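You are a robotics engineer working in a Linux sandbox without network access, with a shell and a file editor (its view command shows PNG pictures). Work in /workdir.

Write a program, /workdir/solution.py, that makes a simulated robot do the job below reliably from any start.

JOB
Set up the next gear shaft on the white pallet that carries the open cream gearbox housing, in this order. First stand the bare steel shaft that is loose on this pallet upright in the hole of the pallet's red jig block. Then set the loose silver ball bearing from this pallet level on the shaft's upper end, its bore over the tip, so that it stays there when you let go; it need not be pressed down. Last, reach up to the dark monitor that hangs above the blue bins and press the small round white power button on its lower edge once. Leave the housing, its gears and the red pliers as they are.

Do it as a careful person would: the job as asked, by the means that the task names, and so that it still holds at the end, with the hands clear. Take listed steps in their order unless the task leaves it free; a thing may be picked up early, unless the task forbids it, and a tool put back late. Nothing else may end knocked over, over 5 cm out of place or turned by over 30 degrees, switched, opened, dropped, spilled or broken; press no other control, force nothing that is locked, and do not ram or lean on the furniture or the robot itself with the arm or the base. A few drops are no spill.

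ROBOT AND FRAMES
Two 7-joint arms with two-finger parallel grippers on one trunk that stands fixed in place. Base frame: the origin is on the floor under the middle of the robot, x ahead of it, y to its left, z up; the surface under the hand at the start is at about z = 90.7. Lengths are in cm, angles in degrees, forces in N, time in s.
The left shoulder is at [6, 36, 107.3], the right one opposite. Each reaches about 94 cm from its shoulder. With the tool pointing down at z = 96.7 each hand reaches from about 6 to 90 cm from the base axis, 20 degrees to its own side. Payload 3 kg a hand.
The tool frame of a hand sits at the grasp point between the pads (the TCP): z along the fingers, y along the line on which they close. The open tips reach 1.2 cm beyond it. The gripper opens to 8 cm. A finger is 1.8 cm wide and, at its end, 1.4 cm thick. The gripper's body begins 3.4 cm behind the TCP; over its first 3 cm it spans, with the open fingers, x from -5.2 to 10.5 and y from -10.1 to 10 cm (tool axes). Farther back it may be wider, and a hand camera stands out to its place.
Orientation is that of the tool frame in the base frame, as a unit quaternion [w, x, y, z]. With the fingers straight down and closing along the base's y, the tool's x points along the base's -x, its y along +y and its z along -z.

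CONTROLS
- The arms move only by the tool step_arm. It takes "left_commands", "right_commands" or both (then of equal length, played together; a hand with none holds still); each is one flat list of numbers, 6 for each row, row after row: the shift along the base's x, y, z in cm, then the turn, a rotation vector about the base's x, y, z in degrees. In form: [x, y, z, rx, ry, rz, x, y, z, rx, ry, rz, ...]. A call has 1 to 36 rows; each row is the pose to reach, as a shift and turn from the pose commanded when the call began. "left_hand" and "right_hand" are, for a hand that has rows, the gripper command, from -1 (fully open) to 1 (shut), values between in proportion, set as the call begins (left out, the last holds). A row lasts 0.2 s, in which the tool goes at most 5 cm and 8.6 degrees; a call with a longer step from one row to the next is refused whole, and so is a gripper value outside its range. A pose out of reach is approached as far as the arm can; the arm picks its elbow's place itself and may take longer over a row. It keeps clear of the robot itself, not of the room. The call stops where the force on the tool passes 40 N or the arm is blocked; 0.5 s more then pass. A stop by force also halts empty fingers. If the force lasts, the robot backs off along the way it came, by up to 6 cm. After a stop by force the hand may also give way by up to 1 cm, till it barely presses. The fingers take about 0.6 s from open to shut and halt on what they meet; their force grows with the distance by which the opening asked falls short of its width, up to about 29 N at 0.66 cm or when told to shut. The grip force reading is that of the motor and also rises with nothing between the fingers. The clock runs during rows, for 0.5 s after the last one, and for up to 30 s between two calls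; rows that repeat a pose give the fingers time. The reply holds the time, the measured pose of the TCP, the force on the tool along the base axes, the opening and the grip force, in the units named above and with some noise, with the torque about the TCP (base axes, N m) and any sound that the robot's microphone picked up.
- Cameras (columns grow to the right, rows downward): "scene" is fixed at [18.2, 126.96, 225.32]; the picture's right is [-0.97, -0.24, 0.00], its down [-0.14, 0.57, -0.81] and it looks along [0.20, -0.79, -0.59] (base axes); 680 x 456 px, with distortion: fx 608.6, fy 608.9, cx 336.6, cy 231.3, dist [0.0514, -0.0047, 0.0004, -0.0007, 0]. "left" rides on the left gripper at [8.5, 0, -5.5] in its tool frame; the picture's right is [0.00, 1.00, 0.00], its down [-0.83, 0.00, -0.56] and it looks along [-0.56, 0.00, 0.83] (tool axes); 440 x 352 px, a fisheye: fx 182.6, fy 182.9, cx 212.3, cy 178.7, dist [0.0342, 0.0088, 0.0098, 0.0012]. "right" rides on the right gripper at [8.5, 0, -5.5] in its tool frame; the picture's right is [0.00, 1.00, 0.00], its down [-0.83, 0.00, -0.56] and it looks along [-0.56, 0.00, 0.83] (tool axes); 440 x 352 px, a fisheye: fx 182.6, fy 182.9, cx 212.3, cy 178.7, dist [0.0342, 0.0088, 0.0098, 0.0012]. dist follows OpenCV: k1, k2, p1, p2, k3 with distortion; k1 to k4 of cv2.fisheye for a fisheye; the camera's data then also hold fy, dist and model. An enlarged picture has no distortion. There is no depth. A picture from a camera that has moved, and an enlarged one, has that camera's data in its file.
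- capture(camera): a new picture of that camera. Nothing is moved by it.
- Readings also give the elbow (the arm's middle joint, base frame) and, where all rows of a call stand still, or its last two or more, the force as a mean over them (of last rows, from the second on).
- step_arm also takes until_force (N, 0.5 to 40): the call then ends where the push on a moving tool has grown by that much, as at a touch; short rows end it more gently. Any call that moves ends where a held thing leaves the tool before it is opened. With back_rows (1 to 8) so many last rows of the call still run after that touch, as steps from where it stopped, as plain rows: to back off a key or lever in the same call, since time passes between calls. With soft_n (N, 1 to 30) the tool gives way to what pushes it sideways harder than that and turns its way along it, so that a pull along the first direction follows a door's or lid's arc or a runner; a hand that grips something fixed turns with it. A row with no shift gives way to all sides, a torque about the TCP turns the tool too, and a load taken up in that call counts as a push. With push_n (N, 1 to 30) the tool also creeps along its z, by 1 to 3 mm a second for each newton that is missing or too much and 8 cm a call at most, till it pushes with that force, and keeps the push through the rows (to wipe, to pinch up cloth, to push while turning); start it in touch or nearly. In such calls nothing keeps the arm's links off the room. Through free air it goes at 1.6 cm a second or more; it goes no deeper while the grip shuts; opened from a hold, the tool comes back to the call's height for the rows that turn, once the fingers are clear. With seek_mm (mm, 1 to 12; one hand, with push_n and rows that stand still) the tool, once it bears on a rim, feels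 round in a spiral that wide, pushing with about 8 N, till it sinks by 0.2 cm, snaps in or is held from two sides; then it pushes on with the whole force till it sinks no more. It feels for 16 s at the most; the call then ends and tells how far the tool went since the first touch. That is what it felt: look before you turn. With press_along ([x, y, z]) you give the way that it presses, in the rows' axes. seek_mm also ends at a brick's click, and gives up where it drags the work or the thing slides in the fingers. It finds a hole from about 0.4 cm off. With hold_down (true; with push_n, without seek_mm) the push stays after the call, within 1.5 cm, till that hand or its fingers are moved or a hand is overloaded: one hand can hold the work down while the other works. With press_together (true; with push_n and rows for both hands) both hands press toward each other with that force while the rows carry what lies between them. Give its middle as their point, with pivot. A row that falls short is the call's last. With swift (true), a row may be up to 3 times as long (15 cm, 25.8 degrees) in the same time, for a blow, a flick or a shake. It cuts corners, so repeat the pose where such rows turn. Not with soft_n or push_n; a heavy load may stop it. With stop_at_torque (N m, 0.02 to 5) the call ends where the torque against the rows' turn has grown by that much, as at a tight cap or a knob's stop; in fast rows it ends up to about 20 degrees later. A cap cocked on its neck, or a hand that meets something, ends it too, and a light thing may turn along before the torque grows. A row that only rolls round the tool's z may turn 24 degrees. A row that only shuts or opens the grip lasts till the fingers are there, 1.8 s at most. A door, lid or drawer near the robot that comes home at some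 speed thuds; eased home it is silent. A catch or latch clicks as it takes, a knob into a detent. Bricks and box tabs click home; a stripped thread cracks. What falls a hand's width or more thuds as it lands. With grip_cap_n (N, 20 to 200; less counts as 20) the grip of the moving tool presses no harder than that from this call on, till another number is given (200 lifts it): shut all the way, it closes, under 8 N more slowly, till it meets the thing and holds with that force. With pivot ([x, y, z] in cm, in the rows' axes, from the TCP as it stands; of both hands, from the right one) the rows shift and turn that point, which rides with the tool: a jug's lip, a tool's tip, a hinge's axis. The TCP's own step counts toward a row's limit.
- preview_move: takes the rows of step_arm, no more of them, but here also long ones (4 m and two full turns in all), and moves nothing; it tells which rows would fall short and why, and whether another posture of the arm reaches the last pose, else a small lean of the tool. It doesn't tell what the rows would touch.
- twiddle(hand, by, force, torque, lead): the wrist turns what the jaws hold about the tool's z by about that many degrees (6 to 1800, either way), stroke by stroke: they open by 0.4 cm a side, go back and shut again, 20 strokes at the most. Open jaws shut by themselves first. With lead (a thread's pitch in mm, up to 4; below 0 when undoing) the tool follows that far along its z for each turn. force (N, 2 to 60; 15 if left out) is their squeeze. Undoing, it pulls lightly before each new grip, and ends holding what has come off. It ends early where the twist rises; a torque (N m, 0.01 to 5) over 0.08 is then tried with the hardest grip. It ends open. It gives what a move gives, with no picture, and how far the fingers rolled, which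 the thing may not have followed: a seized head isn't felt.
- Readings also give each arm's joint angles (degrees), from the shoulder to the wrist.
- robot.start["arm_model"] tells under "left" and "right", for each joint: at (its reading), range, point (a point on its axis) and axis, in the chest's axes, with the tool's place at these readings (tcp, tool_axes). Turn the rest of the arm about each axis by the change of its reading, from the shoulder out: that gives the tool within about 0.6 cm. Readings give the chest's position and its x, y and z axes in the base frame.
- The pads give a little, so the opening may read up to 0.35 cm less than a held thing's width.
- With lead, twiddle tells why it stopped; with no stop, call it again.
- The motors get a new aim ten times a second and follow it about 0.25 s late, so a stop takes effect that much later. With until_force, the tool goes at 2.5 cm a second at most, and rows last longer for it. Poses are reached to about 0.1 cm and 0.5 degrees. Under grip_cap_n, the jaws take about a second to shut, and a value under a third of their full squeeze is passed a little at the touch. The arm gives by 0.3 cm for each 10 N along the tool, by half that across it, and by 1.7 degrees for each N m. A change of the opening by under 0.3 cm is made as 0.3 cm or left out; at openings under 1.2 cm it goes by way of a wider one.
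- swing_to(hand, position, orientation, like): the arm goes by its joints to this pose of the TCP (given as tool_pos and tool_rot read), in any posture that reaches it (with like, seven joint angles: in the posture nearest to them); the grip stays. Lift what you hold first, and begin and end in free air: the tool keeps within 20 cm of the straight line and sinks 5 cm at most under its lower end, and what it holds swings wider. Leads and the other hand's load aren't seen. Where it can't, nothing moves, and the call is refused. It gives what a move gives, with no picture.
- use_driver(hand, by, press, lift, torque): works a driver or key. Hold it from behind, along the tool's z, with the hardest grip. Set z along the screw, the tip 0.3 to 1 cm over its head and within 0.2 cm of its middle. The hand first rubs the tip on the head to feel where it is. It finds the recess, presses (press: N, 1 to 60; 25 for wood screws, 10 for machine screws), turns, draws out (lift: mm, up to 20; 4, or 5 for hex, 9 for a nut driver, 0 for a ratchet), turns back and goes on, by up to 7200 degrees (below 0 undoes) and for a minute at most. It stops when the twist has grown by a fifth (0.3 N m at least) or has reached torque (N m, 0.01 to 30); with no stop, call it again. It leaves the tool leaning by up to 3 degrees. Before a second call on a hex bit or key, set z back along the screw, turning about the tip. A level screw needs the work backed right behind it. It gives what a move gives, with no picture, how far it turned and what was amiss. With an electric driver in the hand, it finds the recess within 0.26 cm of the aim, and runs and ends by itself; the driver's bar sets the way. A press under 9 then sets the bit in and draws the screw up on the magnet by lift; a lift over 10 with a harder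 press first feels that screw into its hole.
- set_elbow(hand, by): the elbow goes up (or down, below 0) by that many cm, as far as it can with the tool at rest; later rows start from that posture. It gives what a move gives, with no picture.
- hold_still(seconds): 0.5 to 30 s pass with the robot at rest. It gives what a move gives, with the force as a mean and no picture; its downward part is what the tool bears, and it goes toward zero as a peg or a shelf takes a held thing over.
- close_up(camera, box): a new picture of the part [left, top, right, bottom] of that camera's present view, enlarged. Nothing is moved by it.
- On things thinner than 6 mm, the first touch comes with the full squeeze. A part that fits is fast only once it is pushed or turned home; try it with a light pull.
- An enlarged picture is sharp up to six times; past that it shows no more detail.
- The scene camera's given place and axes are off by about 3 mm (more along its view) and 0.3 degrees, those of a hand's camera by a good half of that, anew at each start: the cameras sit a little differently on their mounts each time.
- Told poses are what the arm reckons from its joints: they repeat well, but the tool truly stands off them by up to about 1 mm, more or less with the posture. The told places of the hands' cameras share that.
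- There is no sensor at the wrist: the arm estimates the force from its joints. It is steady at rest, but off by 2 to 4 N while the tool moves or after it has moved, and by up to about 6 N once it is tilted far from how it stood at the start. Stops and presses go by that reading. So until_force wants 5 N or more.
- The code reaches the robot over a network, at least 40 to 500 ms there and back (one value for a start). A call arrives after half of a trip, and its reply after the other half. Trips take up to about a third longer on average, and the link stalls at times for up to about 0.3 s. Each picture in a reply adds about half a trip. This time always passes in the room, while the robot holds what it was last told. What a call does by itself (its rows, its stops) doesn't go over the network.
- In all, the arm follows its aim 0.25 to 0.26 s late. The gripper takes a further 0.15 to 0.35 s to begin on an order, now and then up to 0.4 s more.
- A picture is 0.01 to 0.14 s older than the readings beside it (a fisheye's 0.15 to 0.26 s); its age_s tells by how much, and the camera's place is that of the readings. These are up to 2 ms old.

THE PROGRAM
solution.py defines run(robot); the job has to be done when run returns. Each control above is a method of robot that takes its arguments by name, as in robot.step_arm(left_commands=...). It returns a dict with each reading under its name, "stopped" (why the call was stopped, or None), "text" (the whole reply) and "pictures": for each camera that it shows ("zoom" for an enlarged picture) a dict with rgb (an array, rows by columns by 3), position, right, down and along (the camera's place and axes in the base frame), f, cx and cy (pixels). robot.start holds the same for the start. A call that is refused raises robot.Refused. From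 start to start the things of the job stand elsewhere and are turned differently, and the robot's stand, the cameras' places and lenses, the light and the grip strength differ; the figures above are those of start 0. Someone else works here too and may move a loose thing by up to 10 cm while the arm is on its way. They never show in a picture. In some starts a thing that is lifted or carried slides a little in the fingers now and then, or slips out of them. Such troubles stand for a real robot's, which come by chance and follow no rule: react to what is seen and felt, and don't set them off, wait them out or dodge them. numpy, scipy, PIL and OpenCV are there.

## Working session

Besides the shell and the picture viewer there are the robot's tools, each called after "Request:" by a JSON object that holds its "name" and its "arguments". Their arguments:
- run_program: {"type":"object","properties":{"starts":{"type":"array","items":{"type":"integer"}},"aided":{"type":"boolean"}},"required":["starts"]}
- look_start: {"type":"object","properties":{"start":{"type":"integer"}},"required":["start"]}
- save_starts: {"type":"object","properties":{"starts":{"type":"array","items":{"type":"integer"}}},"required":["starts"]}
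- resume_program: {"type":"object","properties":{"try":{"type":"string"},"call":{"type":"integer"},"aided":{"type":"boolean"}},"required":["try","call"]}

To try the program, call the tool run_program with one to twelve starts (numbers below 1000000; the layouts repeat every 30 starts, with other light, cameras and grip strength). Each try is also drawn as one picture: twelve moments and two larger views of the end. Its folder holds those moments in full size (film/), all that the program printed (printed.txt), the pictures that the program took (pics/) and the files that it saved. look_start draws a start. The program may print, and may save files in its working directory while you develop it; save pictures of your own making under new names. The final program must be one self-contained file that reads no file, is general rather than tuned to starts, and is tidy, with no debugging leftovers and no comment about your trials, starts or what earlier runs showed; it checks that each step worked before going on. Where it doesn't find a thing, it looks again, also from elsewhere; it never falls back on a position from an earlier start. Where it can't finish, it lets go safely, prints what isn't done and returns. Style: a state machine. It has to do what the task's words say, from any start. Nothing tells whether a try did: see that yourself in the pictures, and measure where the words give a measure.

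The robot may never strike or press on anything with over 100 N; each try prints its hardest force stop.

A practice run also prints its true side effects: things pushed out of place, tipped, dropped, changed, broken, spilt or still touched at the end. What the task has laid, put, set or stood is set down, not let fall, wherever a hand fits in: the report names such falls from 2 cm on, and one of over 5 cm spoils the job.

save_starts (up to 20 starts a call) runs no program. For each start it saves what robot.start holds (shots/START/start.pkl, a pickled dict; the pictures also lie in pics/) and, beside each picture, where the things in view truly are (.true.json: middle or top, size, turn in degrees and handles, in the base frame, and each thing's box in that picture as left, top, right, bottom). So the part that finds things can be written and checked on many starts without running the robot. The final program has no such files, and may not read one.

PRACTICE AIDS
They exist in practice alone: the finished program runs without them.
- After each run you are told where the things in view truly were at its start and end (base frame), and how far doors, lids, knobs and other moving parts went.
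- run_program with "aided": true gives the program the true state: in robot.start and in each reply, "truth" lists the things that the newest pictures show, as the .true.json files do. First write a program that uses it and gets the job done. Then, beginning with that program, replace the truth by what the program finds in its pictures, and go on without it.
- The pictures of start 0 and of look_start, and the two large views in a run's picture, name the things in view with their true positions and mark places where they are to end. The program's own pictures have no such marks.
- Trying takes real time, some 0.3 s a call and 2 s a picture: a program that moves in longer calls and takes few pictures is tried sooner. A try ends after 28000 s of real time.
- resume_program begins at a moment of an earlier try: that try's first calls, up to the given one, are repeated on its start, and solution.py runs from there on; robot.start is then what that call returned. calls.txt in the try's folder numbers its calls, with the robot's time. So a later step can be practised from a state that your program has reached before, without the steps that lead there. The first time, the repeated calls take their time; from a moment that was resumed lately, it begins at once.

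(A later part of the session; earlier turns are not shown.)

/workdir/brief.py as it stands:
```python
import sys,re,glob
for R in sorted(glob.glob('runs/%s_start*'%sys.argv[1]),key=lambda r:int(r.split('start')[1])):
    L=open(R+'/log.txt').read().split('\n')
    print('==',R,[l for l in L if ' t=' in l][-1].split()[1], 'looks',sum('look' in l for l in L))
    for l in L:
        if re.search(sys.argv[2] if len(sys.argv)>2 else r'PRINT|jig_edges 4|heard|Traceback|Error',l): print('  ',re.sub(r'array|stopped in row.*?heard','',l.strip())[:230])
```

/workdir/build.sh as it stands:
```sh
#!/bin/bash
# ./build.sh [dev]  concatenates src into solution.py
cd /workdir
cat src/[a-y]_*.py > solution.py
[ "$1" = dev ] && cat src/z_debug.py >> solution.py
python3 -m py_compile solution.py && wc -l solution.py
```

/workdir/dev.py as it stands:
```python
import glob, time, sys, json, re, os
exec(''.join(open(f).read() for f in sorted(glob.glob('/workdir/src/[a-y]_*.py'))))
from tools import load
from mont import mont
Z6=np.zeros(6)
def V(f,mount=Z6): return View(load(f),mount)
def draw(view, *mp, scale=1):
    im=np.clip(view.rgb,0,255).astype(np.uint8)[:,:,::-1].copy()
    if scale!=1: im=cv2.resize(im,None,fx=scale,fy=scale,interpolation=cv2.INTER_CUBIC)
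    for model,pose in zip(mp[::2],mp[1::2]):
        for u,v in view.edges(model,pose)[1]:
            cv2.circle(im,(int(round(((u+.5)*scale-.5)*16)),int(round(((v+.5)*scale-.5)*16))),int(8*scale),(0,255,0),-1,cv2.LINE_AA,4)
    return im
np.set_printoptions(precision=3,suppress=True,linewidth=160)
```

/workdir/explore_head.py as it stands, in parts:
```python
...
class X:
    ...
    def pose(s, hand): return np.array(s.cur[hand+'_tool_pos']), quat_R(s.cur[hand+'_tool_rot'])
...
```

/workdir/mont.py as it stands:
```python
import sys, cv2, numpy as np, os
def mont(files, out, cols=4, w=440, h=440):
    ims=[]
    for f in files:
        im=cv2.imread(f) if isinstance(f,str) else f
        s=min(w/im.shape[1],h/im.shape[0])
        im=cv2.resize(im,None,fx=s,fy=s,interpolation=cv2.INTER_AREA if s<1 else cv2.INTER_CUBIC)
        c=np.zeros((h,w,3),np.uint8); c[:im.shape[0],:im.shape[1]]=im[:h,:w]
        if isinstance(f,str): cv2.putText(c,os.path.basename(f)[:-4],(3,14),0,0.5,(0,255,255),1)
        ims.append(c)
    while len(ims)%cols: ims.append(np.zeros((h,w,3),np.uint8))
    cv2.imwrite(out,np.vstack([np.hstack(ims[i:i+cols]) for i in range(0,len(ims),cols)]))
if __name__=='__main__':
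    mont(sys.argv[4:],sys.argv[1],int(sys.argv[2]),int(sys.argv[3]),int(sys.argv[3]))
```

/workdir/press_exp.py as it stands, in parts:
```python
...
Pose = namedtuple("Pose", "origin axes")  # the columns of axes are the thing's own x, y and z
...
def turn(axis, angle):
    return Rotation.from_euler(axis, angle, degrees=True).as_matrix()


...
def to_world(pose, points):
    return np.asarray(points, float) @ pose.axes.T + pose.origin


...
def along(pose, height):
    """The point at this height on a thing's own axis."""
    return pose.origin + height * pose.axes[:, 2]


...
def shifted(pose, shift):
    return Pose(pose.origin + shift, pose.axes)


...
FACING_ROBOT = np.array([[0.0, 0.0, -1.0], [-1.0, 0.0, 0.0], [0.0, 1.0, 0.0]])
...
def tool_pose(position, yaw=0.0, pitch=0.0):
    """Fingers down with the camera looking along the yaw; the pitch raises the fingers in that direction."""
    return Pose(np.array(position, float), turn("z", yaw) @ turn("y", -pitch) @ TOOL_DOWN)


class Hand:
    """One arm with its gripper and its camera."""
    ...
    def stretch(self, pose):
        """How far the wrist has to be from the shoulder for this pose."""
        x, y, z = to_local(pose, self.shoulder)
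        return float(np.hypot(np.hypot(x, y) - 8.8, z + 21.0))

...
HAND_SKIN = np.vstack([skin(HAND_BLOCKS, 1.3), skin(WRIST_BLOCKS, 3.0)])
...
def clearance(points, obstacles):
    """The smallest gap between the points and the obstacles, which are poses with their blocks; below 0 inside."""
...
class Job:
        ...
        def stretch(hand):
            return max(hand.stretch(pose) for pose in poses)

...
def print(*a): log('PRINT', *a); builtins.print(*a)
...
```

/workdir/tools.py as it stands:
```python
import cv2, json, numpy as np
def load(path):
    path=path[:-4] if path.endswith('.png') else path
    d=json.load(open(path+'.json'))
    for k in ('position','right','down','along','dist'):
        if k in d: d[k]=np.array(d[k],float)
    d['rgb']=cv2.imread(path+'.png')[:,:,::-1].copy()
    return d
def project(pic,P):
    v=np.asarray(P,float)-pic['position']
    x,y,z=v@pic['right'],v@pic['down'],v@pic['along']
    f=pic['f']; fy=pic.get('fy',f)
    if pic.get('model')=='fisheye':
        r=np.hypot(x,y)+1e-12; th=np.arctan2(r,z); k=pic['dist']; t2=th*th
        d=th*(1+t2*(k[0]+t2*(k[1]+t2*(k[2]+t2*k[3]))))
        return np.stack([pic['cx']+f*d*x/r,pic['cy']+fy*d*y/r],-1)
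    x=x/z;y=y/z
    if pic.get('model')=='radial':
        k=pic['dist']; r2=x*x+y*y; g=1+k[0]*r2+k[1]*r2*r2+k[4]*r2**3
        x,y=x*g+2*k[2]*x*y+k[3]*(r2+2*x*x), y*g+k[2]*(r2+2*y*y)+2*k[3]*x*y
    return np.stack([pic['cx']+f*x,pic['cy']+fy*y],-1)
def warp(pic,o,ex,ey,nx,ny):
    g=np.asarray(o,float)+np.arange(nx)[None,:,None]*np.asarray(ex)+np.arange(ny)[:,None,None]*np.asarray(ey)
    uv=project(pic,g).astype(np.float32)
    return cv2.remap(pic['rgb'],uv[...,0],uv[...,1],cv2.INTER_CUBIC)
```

Request:
{"name": "run_program", "arguments": {"starts": [11,5,8,2], "aided": true}}

```text
start 11: the program crashed; ended at 564 s after 276 calls; force stops 0; side effects: none; picture: runs/018_start11/film.png
truly, at the start (base frame, cm): steel shaft middle [55.7, -15.8, 97.4], turned 21.0 degrees; near jig's hole top [57.2, -1.1, 92.8], turned 180.0 degrees; ball bearing middle [61.5, 10.5, 92.7], turned -18.0 degrees; mouth of the shaft's upper journal top [55.7, -15.8, 101.9], turned 21.0 degrees; thumb screw middle [61.5, 59.3, 100.8], turned 180.0 degrees; parts bin middle [94.4, -41.0, 129.4], turned -180.0 degrees; 4 mm hex driver bit middle [84.4, 19.7, 108.2], turned -180.0 degrees; 5 mm hex driver bit middle [84.4, 18.1, 108.2], turned -180.0 degrees; parts bin middle [91.9, -16.5, 129.4], turned 180.0 degrees; cross screwdriver middle [72.0, 43.0, 93.5], turned -172.0 degrees; track roller middle [63.6, -34.6, 88.0], turned to 0.0 degrees (shut 0.0, open 360.0); track roller middle [63.6, -39.2, 88.0], turned to 0.0 degrees (shut 0.0, open 360.0); track roller middle [63.6, -30.1, 88.0], turned to 0.0 degrees (shut 0.0, open 360.0); gearbox cover middle [61.5, 69.1, 102.9], turned 180.0 degrees; track roller middle [63.6, -43.7, 88.0], turned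 to 0.0 degrees (shut 0.0, open 360.0); press ram middle [97.5, 51.5, 121.4], slid to -0.0 (shut 0.0, open 6.1)
truly, at the end (base frame, cm): steel shaft middle [55.7, -14.5, 97.4], turned 21.0 degrees; near jig's hole top [57.2, 0.2, 92.8], turned 180.0 degrees; ball bearing middle [61.5, 11.8, 92.7], turned -18.0 degrees; mouth of the shaft's upper journal top [55.7, -14.5, 101.9], turned 21.0 degrees; monitor power button middle [77.0, -2.7, 146.6], slid to -0.0 (shut 0.0, open 0.2); parts bin middle [91.9, -5.0, 129.4], turned -180.0 degrees; thumb screw middle [61.5, 59.3, 100.8], turned 180.0 degrees; parts bin middle [91.9, -16.5, 129.4], turned 180.0 degrees; pliers handle middle [46.9, 13.3, 92.6], turned to 30.0 degrees (shut 0.0, open 38.0); track roller middle [31.0, 24.5, 88.0], turned to 0.0 degrees (shut 0.0, open 360.0); circlip pliers middle [45.7, 9.1, 92.6], turned -34.0 degrees; track roller middle [31.0, 20.0, 88.0], turned to 0.0 degrees (shut 0.0, open 360.0); gearbox cover middle [61.5, 69.1, 102.9], turned 180.0 degrees; cross screwdriver middle [72.0, 43.0, 93.5], turned -172.0 degrees; track roller middle [63.6, 24.5, 88.0], turned to 0.0 degrees (shut 0.0, open 360.0); track roller middle [31.0, 15.4, 88.0], turned to 48.2 degrees (shut 0.0, open 360.0)
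truly, parts that move: track roller turns from 0 (shut) to 360 (open) degrees: 0 at the start, 0 to 0 on the way, 0 at the end; track roller turns from 0 (shut) to 360 (open) degrees: 0 at the start, 0 to 0 on the way, 0 at the end; track roller turns from 0 (shut) to 360 (open) degrees: 0 at the start, 0 to 0 on the way, 0 at the end; track roller turns from 0 (shut) to 360 (open) degrees: 0 at the start, 0 to 0 on the way, 0 at the end; press ram slides from 0 (shut) to 61 (open) mm: -0 at the start, -0 to -0 on the way, -0 at the end; track roller turns from 0 (shut) to 360 (open) degrees: 0 at the start, 0 to 0 on the way, 0 at the end; track roller turns from 0 (shut) to 360 (open) degrees: 0 at the start, 0 to 0 on the way, 0 at the end; input shaft turns from 0 (shut) to 360 (open) degrees: -0 at the start, -0 to -0 on the way, -0 at the end
Traceback (most recent call last):
  File "solution.py", line 1203, in run
    hand.move(job.poking_button(9.0))
    ~~~~~~~~~^^^^^^^^^^^^^^^^^^^^^^^^
  File "solution.py", line 552, in move
    self.follow(self.route(self.aim, goal, stride), **options)
    ~~~~~~~~~~~^^^^^^^^^^^^^^^^^^^^^^^^^^^^^^^^^^^^^^^^^^^^^^^
  File "solution.py", line 549, in follow
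    raise Setback(f"the {self.side} hand fell short: {self.stopped or 'out of reach'}")
<run_path>.Setback: the right hand fell short: out of reach

start 5: the program crashed; ended at 75 s after 35 calls; force stops 0; side effects: none; picture: runs/018_start5/film.png
truly, at the start (base frame, cm): steel shaft middle [57.6, -10.7, 97.4], turned -18.0 degrees; near jig's hole top [64.7, 1.7, 92.8], turned 1.0 degrees; ball bearing middle [64.0, 14.4, 92.7], turned 177.0 degrees; mouth of the shaft's upper journal top [57.6, -10.7, 101.9], turned -18.0 degrees; oil bottle middle [88.2, -27.2, 126.3], turned -180.0 degrees; thumb screw middle [66.5, 59.3, 100.8], turned 180.0 degrees; 4 mm hex driver bit middle [89.4, 19.7, 108.2], turned -180.0 degrees; input shaft middle [44.9, -9.3, 99.8], turned to -0.0 degrees (shut 0.0, open 360.0); small gear assembly middle [44.5, -9.3, 99.8], turned -180.0 degrees; 5 mm hex driver bit middle [89.4, 18.1, 108.2], turned -180.0 degrees; parts bin middle [99.4, -41.0, 129.4], turned -180.0 degrees; cross screwdriver middle [77.0, 43.0, 93.5], turned -172.0 degrees; track roller middle [68.6, -34.6, 88.0], turned to 0.0 degrees (shut 0.0, open 360.0); track roller middle [68.6, -39.2, 88.0], turned to 0.0 degrees (shut 0.0, open 360.0); track roller middle [68.6, -30.1, 88.0], turned to 0.0 degrees (shut 0.0, open 360.0); gearbox cover middle [66.5, 69.1, 102.9], turned 180.0 degrees
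truly, at the end (base frame, cm): steel shaft middle [57.6, -10.7, 97.4], turned -18.0 degrees; near jig's hole top [64.7, 1.7, 92.8], turned 1.0 degrees; ball bearing middle [64.0, 14.4, 92.7], turned 177.0 degrees; mouth of the shaft's upper journal top [57.6, -10.7, 101.9], turned -18.0 degrees; monitor power button middle [82.0, -2.7, 146.6], slid to -0.0 (shut 0.0, open 0.2); parts bin middle [96.9, -5.0, 129.4], turned -180.0 degrees; parts bin middle [96.9, -16.5, 129.4], turned 180.0 degrees; thumb screw middle [66.5, 59.3, 100.8], turned 180.0 degrees; track roller middle [36.0, 24.5, 88.0], turned to 0.0 degrees (shut 0.0, open 360.0); oil bottle middle [88.2, -27.2, 126.3], turned -180.0 degrees; track roller middle [36.0, 20.0, 88.0], turned to 0.0 degrees (shut 0.0, open 360.0); pliers handle middle [51.9, 12.0, 92.6], turned to 30.0 degrees (shut 0.0, open 38.0); track roller middle [36.0, 15.4, 88.0], turned to -0.0 degrees (shut 0.0, open 360.0); circlip pliers middle [50.7, 7.8, 92.6], turned -34.0 degrees; gearbox cover middle [66.5, 69.1, 102.9], turned 180.0 degrees; track roller middle [68.6, 24.5, 88.0], turned to 0.0 degrees (shut 0.0, open 360.0)
truly, parts that move: input shaft turns from 0 (shut) to 360 (open) degrees: -0 at the start, -0 to -0 on the way, -0 at the end; track roller turns from 0 (shut) to 360 (open) degrees: 0 at the start, 0 to 0 on the way, 0 at the end; track roller turns from 0 (shut) to 360 (open) degrees: 0 at the start, 0 to 0 on the way, 0 at the end; track roller turns from 0 (shut) to 360 (open) degrees: 0 at the start, 0 to 0 on the way, 0 at the end; track roller turns from 0 (shut) to 360 (open) degrees: 0 at the start, 0 to 0 on the way, 0 at the end; track roller turns from 0 (shut) to 360 (open) degrees: 0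 at the start, 0 to 0 on the way, 0 at the end; track roller turns from 0 (shut) to 360 (open) degrees: 0 at the start, 0 to 0 on the way, 0 at the end; track roller turns from 0 (shut) to 360 (open) degrees: 0 at the start, 0 to 0 on the way, 0 at the end
Traceback (most recent call last):
  File "solution.py", line 1203, in run
    hand.move(job.poking_button(9.0))
    ~~~~~~~~~^^^^^^^^^^^^^^^^^^^^^^^^
  File "solution.py", line 552, in move
    self.follow(self.route(self.aim, goal, stride), **options)
    ~~~~~~~~~~~^^^^^^^^^^^^^^^^^^^^^^^^^^^^^^^^^^^^^^^^^^^^^^^
  File "solution.py", line 549, in follow
    raise Setback(f"the {self.side} hand fell short: {self.stopped or 'out of reach'}")
<run_path>.Setback: the right hand fell short: out of reach

start 8: the program crashed; ended at 76 s after 39 calls; force stops 0; side effects: none; picture: runs/018_start8/film.png
truly, at the start (base frame, cm): steel shaft middle [64.8, -3.9, 97.4], turned 86.0 degrees; near jig's hole top [56.8, -1.4, 92.8], turned -175.0 degrees; ball bearing middle [60.5, 8.8, 92.7], turned -46.0 degrees; mouth of the shaft's upper journal top [64.8, -3.9, 101.9], turned 86.0 degrees; oil bottle middle [83.2, -22.2, 126.3], turned -180.0 degrees; parts bin middle [94.4, -36.0, 129.4], turned -180.0 degrees; thumb screw middle [61.5, 64.3, 100.8], turned 180.0 degrees; cross screwdriver middle [72.0, 48.0, 93.5], turned -172.0 degrees; parts bin middle [91.9, -11.5, 129.4], turned 180.0 degrees; track roller middle [63.6, -34.2, 88.0], turned to 0.0 degrees (shut 0.0, open 360.0); track roller middle [63.6, -38.7, 88.0], turned to 0.0 degrees (shut 0.0, open 360.0); track roller middle [63.6, -29.6, 88.0], turned to 0.0 degrees (shut 0.0, open 360.0); track roller middle [63.6,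 29.5, 88.0], turned to 0.0 degrees (shut 0.0, open 360.0); track roller middle [63.6, -43.3, 88.0], turned to 0.0 degrees (shut 0.0, open 360.0); pliers handle middle [46.9, 17.0, 92.6], turned to 30.0 degrees (shut 0.0, open 38.0); parts bin middle [94.4, -39.0, 108.9], turned -180.0 degrees
truly, at the end (base frame, cm): steel shaft middle [64.8, -3.9, 97.4], turned 86.0 degrees; near jig's hole top [56.8, -1.4, 92.8], turned -175.0 degrees; ball bearing middle [60.5, 8.8, 92.7], turned -46.0 degrees; mouth of the shaft's upper journal top [64.8, -3.9, 101.9], turned 86.0 degrees; monitor power button middle [77.0, 2.3, 146.6], slid to -0.0 (shut 0.0, open 0.2); parts bin middle [91.9, 0.0, 129.4], turned -180.0 degrees; parts bin middle [91.9, -11.5, 129.4], turned 180.0 degrees; gearbox cover middle [41.4, -66.8, 102.9], turned -180.0 degrees; oil bottle middle [83.2, -22.2, 126.3], turned -180.0 degrees; track roller middle [31.0, -38.7, 88.0], turned to 0.0 degrees (shut 0.0, open 360.0); track roller middle [31.0, -34.2, 88.0], turned to 0.0 degrees (shut 0.0, open 360.0); track roller middle [31.0, -43.3, 88.0], turned to 0.0 degrees (shut 0.0, open 360.0); track roller middle [31.0, -29.6, 88.0], turned to 0.0 degrees (shut 0.0, open 360.0); track roller middle [31.0, -47.8, 88.0], turned to 0.0 degrees (shut 0.0, open 360.0); track roller middle [31.0, -25.1, 88.0], turned to 0.0 degrees (shut 0.0, open 360.0); track roller middle [31.0, -52.4, 88.0], turned to -0.0 degrees (shut 0.0, open 360.0)
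truly, parts that move: track roller turns from 0 (shut) to 360 (open) degrees: 0 at the start, 0 to 0 on the way, 0 at the end; track roller turns from 0 (shut) to 360 (open) degrees: 0 at the start, 0 to 0 on the way, 0 at the end; track roller turns from 0 (shut) to 360 (open) degrees: 0 at the start, 0 to 0 on the way, 0 at the end; track roller turns from 0 (shut) to 360 (open) degrees: 0 at the start, 0 to 0 on the way, 0 at the end; track roller turns from 0 (shut) to 360 (open) degrees: 0 at the start, 0 to 0 on the way, 0 at the end; pliers handle turns from 0 (shut) to 38 (open) degrees: 30 at the start, 30 to 30 on the way, 30 at the end; track roller turns from 0 (shut) to 360 (open) degrees: 0 at the start, 0 to 0 on the way, 0 at the end; track roller turns from 0 (shut) to 360 (open) degrees: 0 at the start, 0 to 0 on the way, 0 at the end
Traceback (most recent call last):
  File "solution.py", line 1196, in run
    hand.move(job.facing_button(9.0)); hand.set_opening(o); hand.move(job.poking_button(3.0),1.5)
                                                            ~~~~~~~~~^^^^^^^^^^^^^^^^^^^^^^^^^^^^
  File "solution.py", line 552, in move
    self.follow(self.route(self.aim, goal, stride), **options)
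    ~~~~~~~~~~~^^^^^^^^^^^^^^^^^^^^^^^^^^^^^^^^^^^^^^^^^^^^^^^
  File "solution.py", line 549, in follow
    raise Setback(f"the {self.side} hand fell short: {self.stopped or 'out of reach'}")
<run_path>.Setback: the left hand fell short: out of reach

start 2: the program crashed; ended at 518 s after 276 calls; force stops 0; side effects: shaft on the floor; picture: runs/018_start2/film.png
truly, at the start (base frame, cm): steel shaft middle [49.6, -9.2, 97.4], turned 145.0 degrees; near jig's hole top [57.8, -3.8, 92.8], turned 179.0 degrees; ball bearing middle [58.9, 7.5, 92.7], turned -28.0 degrees; mouth of the shaft's upper journal top [49.7, -9.2, 101.9], turned 145.0 degrees; circlip middle [92.9, -39.2, 124.4], turned 170.0 degrees; circlip middle [92.8, -43.2, 124.4], turned 100.0 degrees; thumb screw middle [61.5, 59.3, 100.8], turned 180.0 degrees; nut middle [89.8, -17.5, 124.7], turned 142.0 degrees; parts bin middle [94.4, -41.0, 129.4], turned -180.0 degrees; nut middle [89.8, -15.3, 124.7], turned 119.0 degrees; circlip middle [96.3, -39.2, 124.4], turned 30.0 degrees; nut middle [92.0, -17.7, 124.7], turned 50.0 degrees; nut middle [89.5, -13.2, 124.7], turned 96.0 degrees; circlip middle [96.4, -43.1, 124.4], turned -40.0 degrees; parts bin middle [91.9, -16.5, 129.4], turned 180.0 degrees; nut middle [92.1, -15.3, 124.7], turned 27.0 degrees
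truly, at the end (base frame, cm): steel shaft middle [109.2, 39.3, 1.5], turned -32.0 degrees; near jig's hole top [58.1, -1.6, 92.8], turned 175.0 degrees; ball bearing middle [58.9, 8.3, 92.7], turned -28.0 degrees; monitor power button middle [77.0, -2.7, 146.6], slid to -0.0 (shut 0.0, open 0.2); washer middle [89.3, -2.0, 124.4], turned 90.0 degrees; washer middle [89.4, -5.2, 124.4], turned 120.0 degrees; parts bin middle [91.9, -5.0, 129.4], turned -180.0 degrees; washer middle [92.0, -2.2, 124.7], turned 90.0 degrees; washer middle [92.0, -5.1, 124.7], turned 120.0 degrees; nut middle [89.5, -13.2, 124.7], turned 96.0 degrees; thumb screw middle [61.5, 59.3, 100.8], turned 180.0 degrees; washer middle [94.7, -2.2, 124.7], turned 0.0 degrees; washer middle [94.7, -4.8, 124.7], turned 30.0 degrees; nut middle [89.8, -15.3, 124.7], turned 119.0 degrees; nut middle [92.0, -13.0, 124.7], turned 4.0 degrees; parts bin middle [91.9, -16.5, 129.4], turned 180.0 degrees
truly, parts that move: track roller turns from 0 (shut) to 360 (open) degrees: 0 at the start, 0 to 0 on the way, 0 at the end; track roller turns from 0 (shut) to 360 (open) degrees: 0 at the start, 0 to 0 on the way, 0 at the end; input shaft turns from 0 (shut) to 360 (open) degrees: 0.1 at the start, 0.1 to 0.1 on the way, 0.1 at the end; track roller turns from 0 (shut) to 360 (open) degrees: 0 at the start, 0 to 0 on the way, 0 at the end; track roller turns from 0 (shut) to 360 (open) degrees: 0 at the start, 0 to 0 on the way, 0 at the end; track roller turns from 0 (shut) to 360 (open) degrees: 0 at the start, 0 to 0 on the way, 0 at the end; track roller turns from 0 (shut) to 360 (open) degrees: 0 at the start, 0 to 0 on the way, 0 at the end; track roller turns from 0 (shut) to 360 (open) degrees: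 0 at the start, 0 to 0 on the way, 0 at the end
Traceback (most recent call last):
  File "solution.py", line 1203, in run
    hand.move(job.poking_button(9.0))
    ~~~~~~~~~^^^^^^^^^^^^^^^^^^^^^^^^
  File "solution.py", line 552, in move
    self.follow(self.route(self.aim, goal, stride), **options)
    ~~~~~~~~~~~^^^^^^^^^^^^^^^^^^^^^^^^^^^^^^^^^^^^^^^^^^^^^^^
  File "solution.py", line 549, in follow
    raise Setback(f"the {self.side} hand fell short: {self.stopped or 'out of reach'}")
<run_path>.Setback: the right hand fell short: out of reach
```

```bash
cd /workdir; ./build.sh dev; python3 brief.py 018 'PRINT|Traceback|Error|Setback|BUTTON|DARK|TRUTH monitor|button_edges' | cut -c1-130; for R in runs/018*; do grep PRESS $R/log.txt | awk '{k=$2" "$3; a[k]=a[k]" "$4 $5"/"$6} END {for (k in a) print k, a[k]}' | sort; done
```

```text
1187 solution.py
== runs/018_start2 t=518.0 looks 58
   TRUTH monitor power button [77.0, -2.7, 146.6] None
   fit05 button_edges 1 (([ 76.45,  -2.72, 146.39]), 'lean 95.6') support 0.93
   fit06 button_edges 1 (([ 75.89,  -2.53, 146.13]), 'lean 94.0') support 0.99
   fit07 button_edges 1 (([ 76.04,  -3.1 , 146.17]), 'lean 93.0') support 0.95
   fit08 button_edges 1 (([ 76.13,  -2.9 , 145.99]), 'lean 95.7') support 0.94
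   BUTTON [ 76.83  -2.77 146.65] [-0.97  0.21 -0.1 ] right
   DARK 42.047489166259766
== runs/018_start5 t=74.8 looks 11
   TRUTH monitor power button [82.0, -2.7, 146.6] None
   fit05 button_edges 1 (([ 81.7 ,  -2.73, 146.57]), 'lean 94.5') support 0.99
   fit06 button_edges 1 (([ 80.99,  -2.52, 146.18]), 'lean 94.3') support 0.99
   fit07 button_edges 1 (([ 81.26,  -2.99, 146.32]), 'lean 94.1') support 0.94
   fit08 button_edges 1 (([ 81.34,  -2.8 , 146.2 ]), 'lean 96.9') support 0.94
   BUTTON [ 81.86  -2.73 146.67] [-0.97  0.21 -0.12] right
   DARK 25.857084274291992
== runs/018_start8 t=76.0 looks 14
   TRUTH monitor power button [77.0, 2.3, 146.6] None
   fit06 button_edges 1 (([ 76.69,   2.28, 146.53]), 'lean 95.1') support 1.00
   fit07 button_edges 1 (([ 76.17,   2.17, 146.28]), 'lean 94.7') support 0.99
   fit08 button_edges 1 (([ 76.19,   2.66, 146.2 ]), 'lean 92.5') support 0.92
   fit09 button_edges 1 (([ 76.18,   2.39, 145.99]), 'lean 95.9') support 0.99
   BUTTON [ 76.91   2.33 146.67] [-0.98  0.18 -0.1 ] left
   DARK 32.936180114746094
== runs/018_start11 t=563.9 looks 58
   TRUTH monitor power button [77.0, -2.7, 146.6] None
   fit05 button_edges 1 (([ 76.75,  -2.32, 146.52]), 'lean 97.5') support 0.98
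   fit06 button_edges 1 (([ 76.1 ,  -2.23, 146.19]), 'lean 96.2') support 0.98
   fit07 button_edges 1 (([ 76.04,  -2.65, 146.1 ]), 'lean 94.9') support 0.93
   fit08 button_edges 1 (([ 76.18,  -2.48, 145.93]), 'lean 96.2') support 0.93
   BUTTON [ 76.74  -2.37 146.51] [-0.97  0.2  -0.11] right
   DARK 35.920188903808594
open 0.06  11/31 11/29 11/28 11/29 11/34 11/30 11/29 11/31 11/34 11/30 11/28 11/31
open 0.15  11/255 11/255 11/243 11/251 11/230 11/231 11/233 11/250 11/240 11/222 11/231 11/244
shut 0.06  11/34 11/34 11/34 11/31 11/33 11/30 11/31 11/32 11/35 11/31 11/33 11/32
shut 0.15  11/237 11/234 11/236 11/247 11/249 11/252 11/255 11/236 11/231 11/246 11/240 11/227
open 0.06  11/37 11/34 10/254 11/254 11/254 11/254 11/254 11/254 11/254 11/254 11/254 10/35
open 0.15  11/254 11/254 11/254 11/39 11/37 11/32 11/38 11/34 11/35 11/34 11/34 11/33
shut 0.06  11/40 11/32 11/42 11/35 11/36 11/36 11/243 11/254 11/254 11/37 11/38 11/41
shut 0.15  11/254 11/254 11/254 11/254 11/254 11/254 20/41 11/35 11/37 10/254 11/254 11/254
shut 0.15  11/212
```

```bash
cd /workdir
for s in 2 11 5 8; do tail -25 runs/018_start$s/log.txt | grep ' t=' | tail -3 | cut -c1-200; done; grep -n 'TRUTH steel\|TRUTH near' runs/018_start2/log.txt runs/018_start11/log.txt | head; python3 - <<'EOF'
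import cv2
from mont import mont
mont([cv2.imread('runs/018_start%d/film.png'%s)[:600] for s in (2,11)],'view/a.png',1,1280,600)
EOF
```

```text
    274 t=513.8 r [ 73.29   2.04 146.43] yaw 25 tilt 113.7 open 7.98 F [2.7, -3.0, -3.4]  
    275 t=517.1 r [ 71.18   2.43 146.2 ] yaw 25 tilt 113.7 open 7.98 F [4.2, -2.6, -3.7]  ['a touch in row 8; it went on from row 11', 'heard: click']
    276 t=518.0 r [ 68.79   3.03 145.97] yaw 25 tilt 113.8 open 7.98 F [3.2, -3.5, -3.6]  ['right hand out of reach, approached as far as the arm can: row 1 (row 1: joint 6 at its end (1 is at the sho
    274 t=559.2 r [ 73.09   2.41 146.09] yaw 27 tilt 113.2 open 8.02 F [-0.4, 3.2, 1.3]  
    275 t=562.8 r [ 71.16   2.77 146.13] yaw 27 tilt 113.2 open 8.02 F [-0.5, 3.9, 1.3]  ['a touch in row 9; it went on from row 11', 'heard: click']
    276 t=563.9 r [ 69.64   3.29 146.02] yaw 27 tilt 113.2 open 8.02 F [0.5, 4.3, 2.5]  ['right hand out of reach, approached as far as the arm can: row 1 (row 1: joint 6 at its end (1 is at the shoul
    33 t=68.1 r [ 79.81  -1.13 146.25] yaw 5 tilt 132.3 open 0.0 F [-0.6, -2.2, 2.0]  
    34 t=73.5 r [ 77.66  -0.64 146.03] yaw 5 tilt 132.3 open 0.0 F [0.1, -3.2, 0.5]  ['a touch in row 17; it went on from row 26', 'heard: click']
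    35 t=74.8 r [ 72.35   0.37 145.32] yaw 6 tilt 131.8 open 0.0 F [1.1, -1.4, 2.7]  ['right hand out of reach, approached as far as the arm can: row 2 (row 2: joint 2 at its end (1 is at the shoulder
    37 t=71.7 l [ 66.95   4.2  145.65] yaw -12 tilt 95.8 open 8.02 F [1.5, -0.5, -1.0]  
    38 t=74.5 l [ 66.95   4.2  145.65] yaw -12 tilt 95.8 open 0.0 F [1.4, -0.5, -1.0]  
    39 t=76.0 l [ 68.8    3.43 145.88] yaw -21 tilt 108.1 open 0.0 F [0.8, 0.3, -1.5]  ['left hand out of reach, approached as far as the arm can: row 4 (row 4: joint 6 at its end (1 is at the shoulde
runs/018_start2/log.txt:1:      TRUTH steel shaft [49.6, -9.2, 97.4] 1
runs/018_start2/log.txt:2:      TRUTH near jig's hole [57.8, -3.8, 92.8] None
runs/018_start2/log.txt:53:      TRUTH steel shaft [49.8, -9.0, 97.4] 2
runs/018_start2/log.txt:54:      TRUTH near jig's hole [57.8, -3.6, 92.8] None
runs/018_start2/log.txt:80:      TRUTH steel shaft [49.9, -8.8, 97.4] 3
runs/018_start2/log.txt:81:      TRUTH near jig's hole [57.8, -3.4, 92.8] None
runs/018_start2/log.txt:101:      TRUTH steel shaft [49.9, -8.6, 97.4] 4
runs/018_start2/log.txt:102:      TRUTH near jig's hole [57.8, -3.2, 92.8] None
runs/018_start2/log.txt:116:      TRUTH steel shaft [50.1, -8.6, 97.4] 6
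runs/018_start2/log.txt:123:      TRUTH steel shaft [50.2, -8.6, 97.4] 6
```

View /workdir/view/a.png

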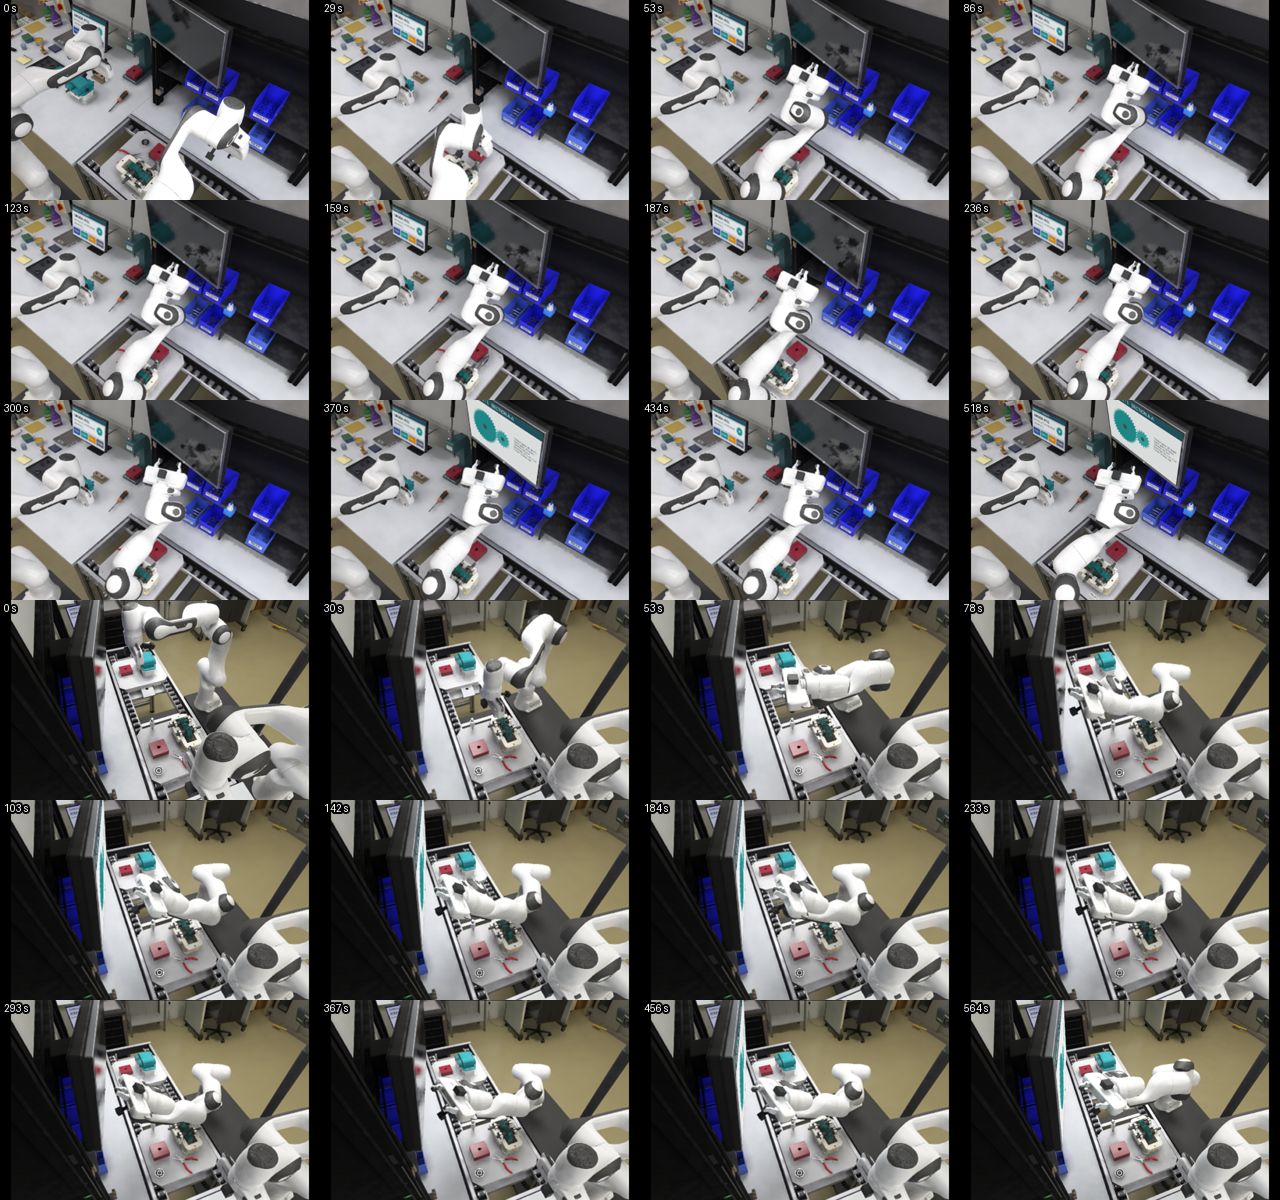

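```bash
cd /workdir && cat > ik.py <<'EOF'
exec(open('/workdir/dev.py').read())
import pickle
from scipy.optimize import least_squares
M=pickle.load(open('/workdir/shots/0/start.pkl','rb'))['arm_model']
def fk(side,q):
    m=M[side]; R=np.eye(3); t=np.zeros(3); pts=[]
    for a,p,at,qq in zip(m['axis'],m['point'],m['at'],q):
        pts.append(R@p+t); Ri=Rotation.from_rotvec(np.array(a)*np.radians(qq-at)).as_matrix(); t=t+R@(np.array(p)-Ri@p); R=R@Ri
    o=np.array([0,0,107.3])
    return Pose(R@m['tcp']+t+o,R@np.array(m['tool_axes']).T),pts[3]+o
def ik(side,pose,q0=None):
    m=M[side]; q0=np.array(m['at']) if q0 is None else q0
    def f(q):
        p,e=fk(side,q); return np.r_[p.origin-pose.origin,Rotation.from_matrix(p.axes@pose.axes.T).as_rotvec()*30,0.002*q[2]]
    r=least_squares(f,q0); return r.x,np.abs(r.fun[:6]).max(),fk(side,r.x)[1]
if __name__=='__main__':
  h=Hand.__new__(Hand); h.outward=-1; h.shoulder=np.array([6,-36,107.3])
  for yaw,pitch,roll in ((18,81,30),(18,76,25),(14,75,20),(10,72,10),(20,72,20)):
    axes=tool_pose([0,0,0],yaw,pitch).axes@turn('z',roll); bax=turn('z',-12)@turn('y',-9)@FACING_ROBOT; n=axes.T@-bax[:,2]
    print(yaw,pitch,roll,'n',n)
    for b in ((81.8,2.3),(81.8,-7.7),(71.8,2.3),(71.8,-7.7)):
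        B=Pose(np.array([*b,146.57]),bax); p=Pose(along(B,-0.15)-axes@(np.array([0.85,1.35,1.2])*np.sign(n)),axes)
        q,err,e=ik('right',p); q2,_,e2=ik('right',shifted(p,12*bax[:,2]))
        print('   ',b,'stretch %.1f'%h.stretch(p),'clear %.1f'%clearance(to_world(p,HAND_SKIN),[(B,[([-30,-1.3,-5],[30,30,0])])]),q.round(),'err %.2f'%err,e.round(),'back q5,q6',q2[4:6].round())
EOF
python3 ik.py
```

```text
18 81 30 n [-0.497 -0.284  0.82 ]
    (81.8, 2.3) stretch 70.9 clear 1.1 [ 28.  37.   0.  43. -27.  21.  57.] err 0.00 [ 29. -24. 127.] back q5,q6 [-60.  16.]
    (81.8, -7.7) stretch 67.1 clear 1.1 [ 21.  22.   0.  68. -16.   9.  46.] err 0.00 [ 24. -29. 133.] back q5,q6 [ 5. -0.]
    (71.8, 2.3) stretch 63.6 clear 1.1 [ 30.  12.   0.  78. -52.  15.  83.] err 0.00 [ 19. -29. 136.] back q5,q6 [-72.  20.]
    (71.8, -7.7) stretch 59.4 clear 1.1 [ 21.   3.   0.  92. -38.   5.  69.] err 0.00 [ 15. -32. 138.] back q5,q6 [-66.   9.]
18 76 25 n [-0.534 -0.296  0.792]
    (81.8, 2.3) stretch 71.5 clear 0.3 [ 29.  40.  -0.  35. -21.  30.  46.] err 0.00 [ 29. -23. 126.] back q5,q6 [-48.  20.]
    (81.8, -7.7) stretch 67.7 clear 0.3 [ 21.  22.  -0.  65. -11.  17.  36.] err 0.00 [ 24. -29. 133.] back q5,q6 [-37.  11.]
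    (71.8, 2.3) stretch 64.3 clear 0.3 [ 31.  12.  -0.  77. -40.  20.  67.] err 0.00 [ 19. -28. 136.] back q5,q6 [-60.  23.]
    (71.8, -7.7) stretch 60.2 clear 0.3 [ 23.   2.   0.  92. -26.  11.  51.] err 0.00 [ 15. -32. 139.] back q5,q6 [-50.  13.]
14 75 20 n [-0.506 -0.277  0.817]
    (81.8, 2.3) stretch 71.8 clear 0.6 [ 36.  46. -20.  27.  -6.  36.  40.] err 0.07 [ 30. -22. 124.] back q5,q6 [-51.  25.]
    (81.8, -7.7) stretch 68.0 clear 0.6 [ 21.  23.   0.  63. -21.  20.  42.] err 0.00 [ 25. -29. 133.] back q5,q6 [-45.  16.]
    (71.8, 2.3) stretch 64.8 clear 0.6 [ 32.  13.   0.  75. -45.  25.  67.] err 0.00 [ 19. -28. 136.] back q5,q6 [-61.  29.]
    (71.8, -7.7) stretch 60.5 clear 0.6 [ 23.   3.   0.  90. -35.  16.  57.] err 0.00 [ 15. -32. 138.] back q5,q6 [-54.  19.]
10 72 10 n [-0.489 -0.289  0.823]
    (81.8, 2.3) stretch 72.6 clear 0.5 [ 39.  46. -29.  27.  -2.  41.  33.] err 0.51 [ 30. -22. 124.] back q5,q6 [-50.  33.]
    (81.8, -7.7) stretch 68.6 clear 0.5 [ 22.  24.  -0.  60. -26.  27.  37.] err 0.00 [ 25. -28. 133.] back q5,q6 [-45.  23.]
    (71.8, 2.3) stretch 65.6 clear 0.5 [ 33.  14.   0.  72. -45.  32.  58.] err 0.00 [ 19. -27. 136.] back q5,q6 [-59.  36.]
    (71.8, -7.7) stretch 61.3 clear 0.5 [ 25.   3.  -0.  87. -38.  23.  51.] err 0.00 [ 15. -32. 138.] back q5,q6 [-53.  27.]
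20 72 20 n [-0.562 -0.352  0.748]
    (81.8, 2.3) stretch 72.0 clear -0.4 [ 33.  44. -12.  27.  -2.  38.  31.] err 0.15 [ 30. -22. 124.] back q5,q6 [-36.  22.]
    (81.8, -7.7) stretch 68.3 clear -0.4 [22. 23.  0. 62. -4. 23. 24.] err 0.00 [ 24. -29. 133.] back q5,q6 [-23.  14.]
    (71.8, 2.3) stretch 64.9 clear -0.4 [ 31.  12.  -0.  76. -29.  23.  51.] err 0.00 [ 19. -28. 136.] back q5,q6 [-48.  24.]
    (71.8, -7.7) stretch 60.9 clear -0.4 [ 24.   2.  -0.  91. -14.  16.  35.] err 0.00 [ 15. -32. 139.] back q5,q6 [-36.  16.]
```

```bash
cd /workdir && ls && wc -l src/*.py
```

```text
__pycache__
brief.py
build.sh
data1.py
dev.py
edit.py
explore_head.py
fits.py
ik.py
log.txt
mont.py
pics
press_exp.py
press_head.py
pstat.py
runs
short.py
shots
solution.py
src
start0
t1.py
t2.py
t3.py
t4.py
t5.py
tools.py
view
  114 src/a_head.py
  111 src/b_models.py
  231 src/c_vision.py
  129 src/d_hand.py
   46 src/e_clear.py
  487 src/f_job.py
   69 src/z_debug.py
 1187 total
```

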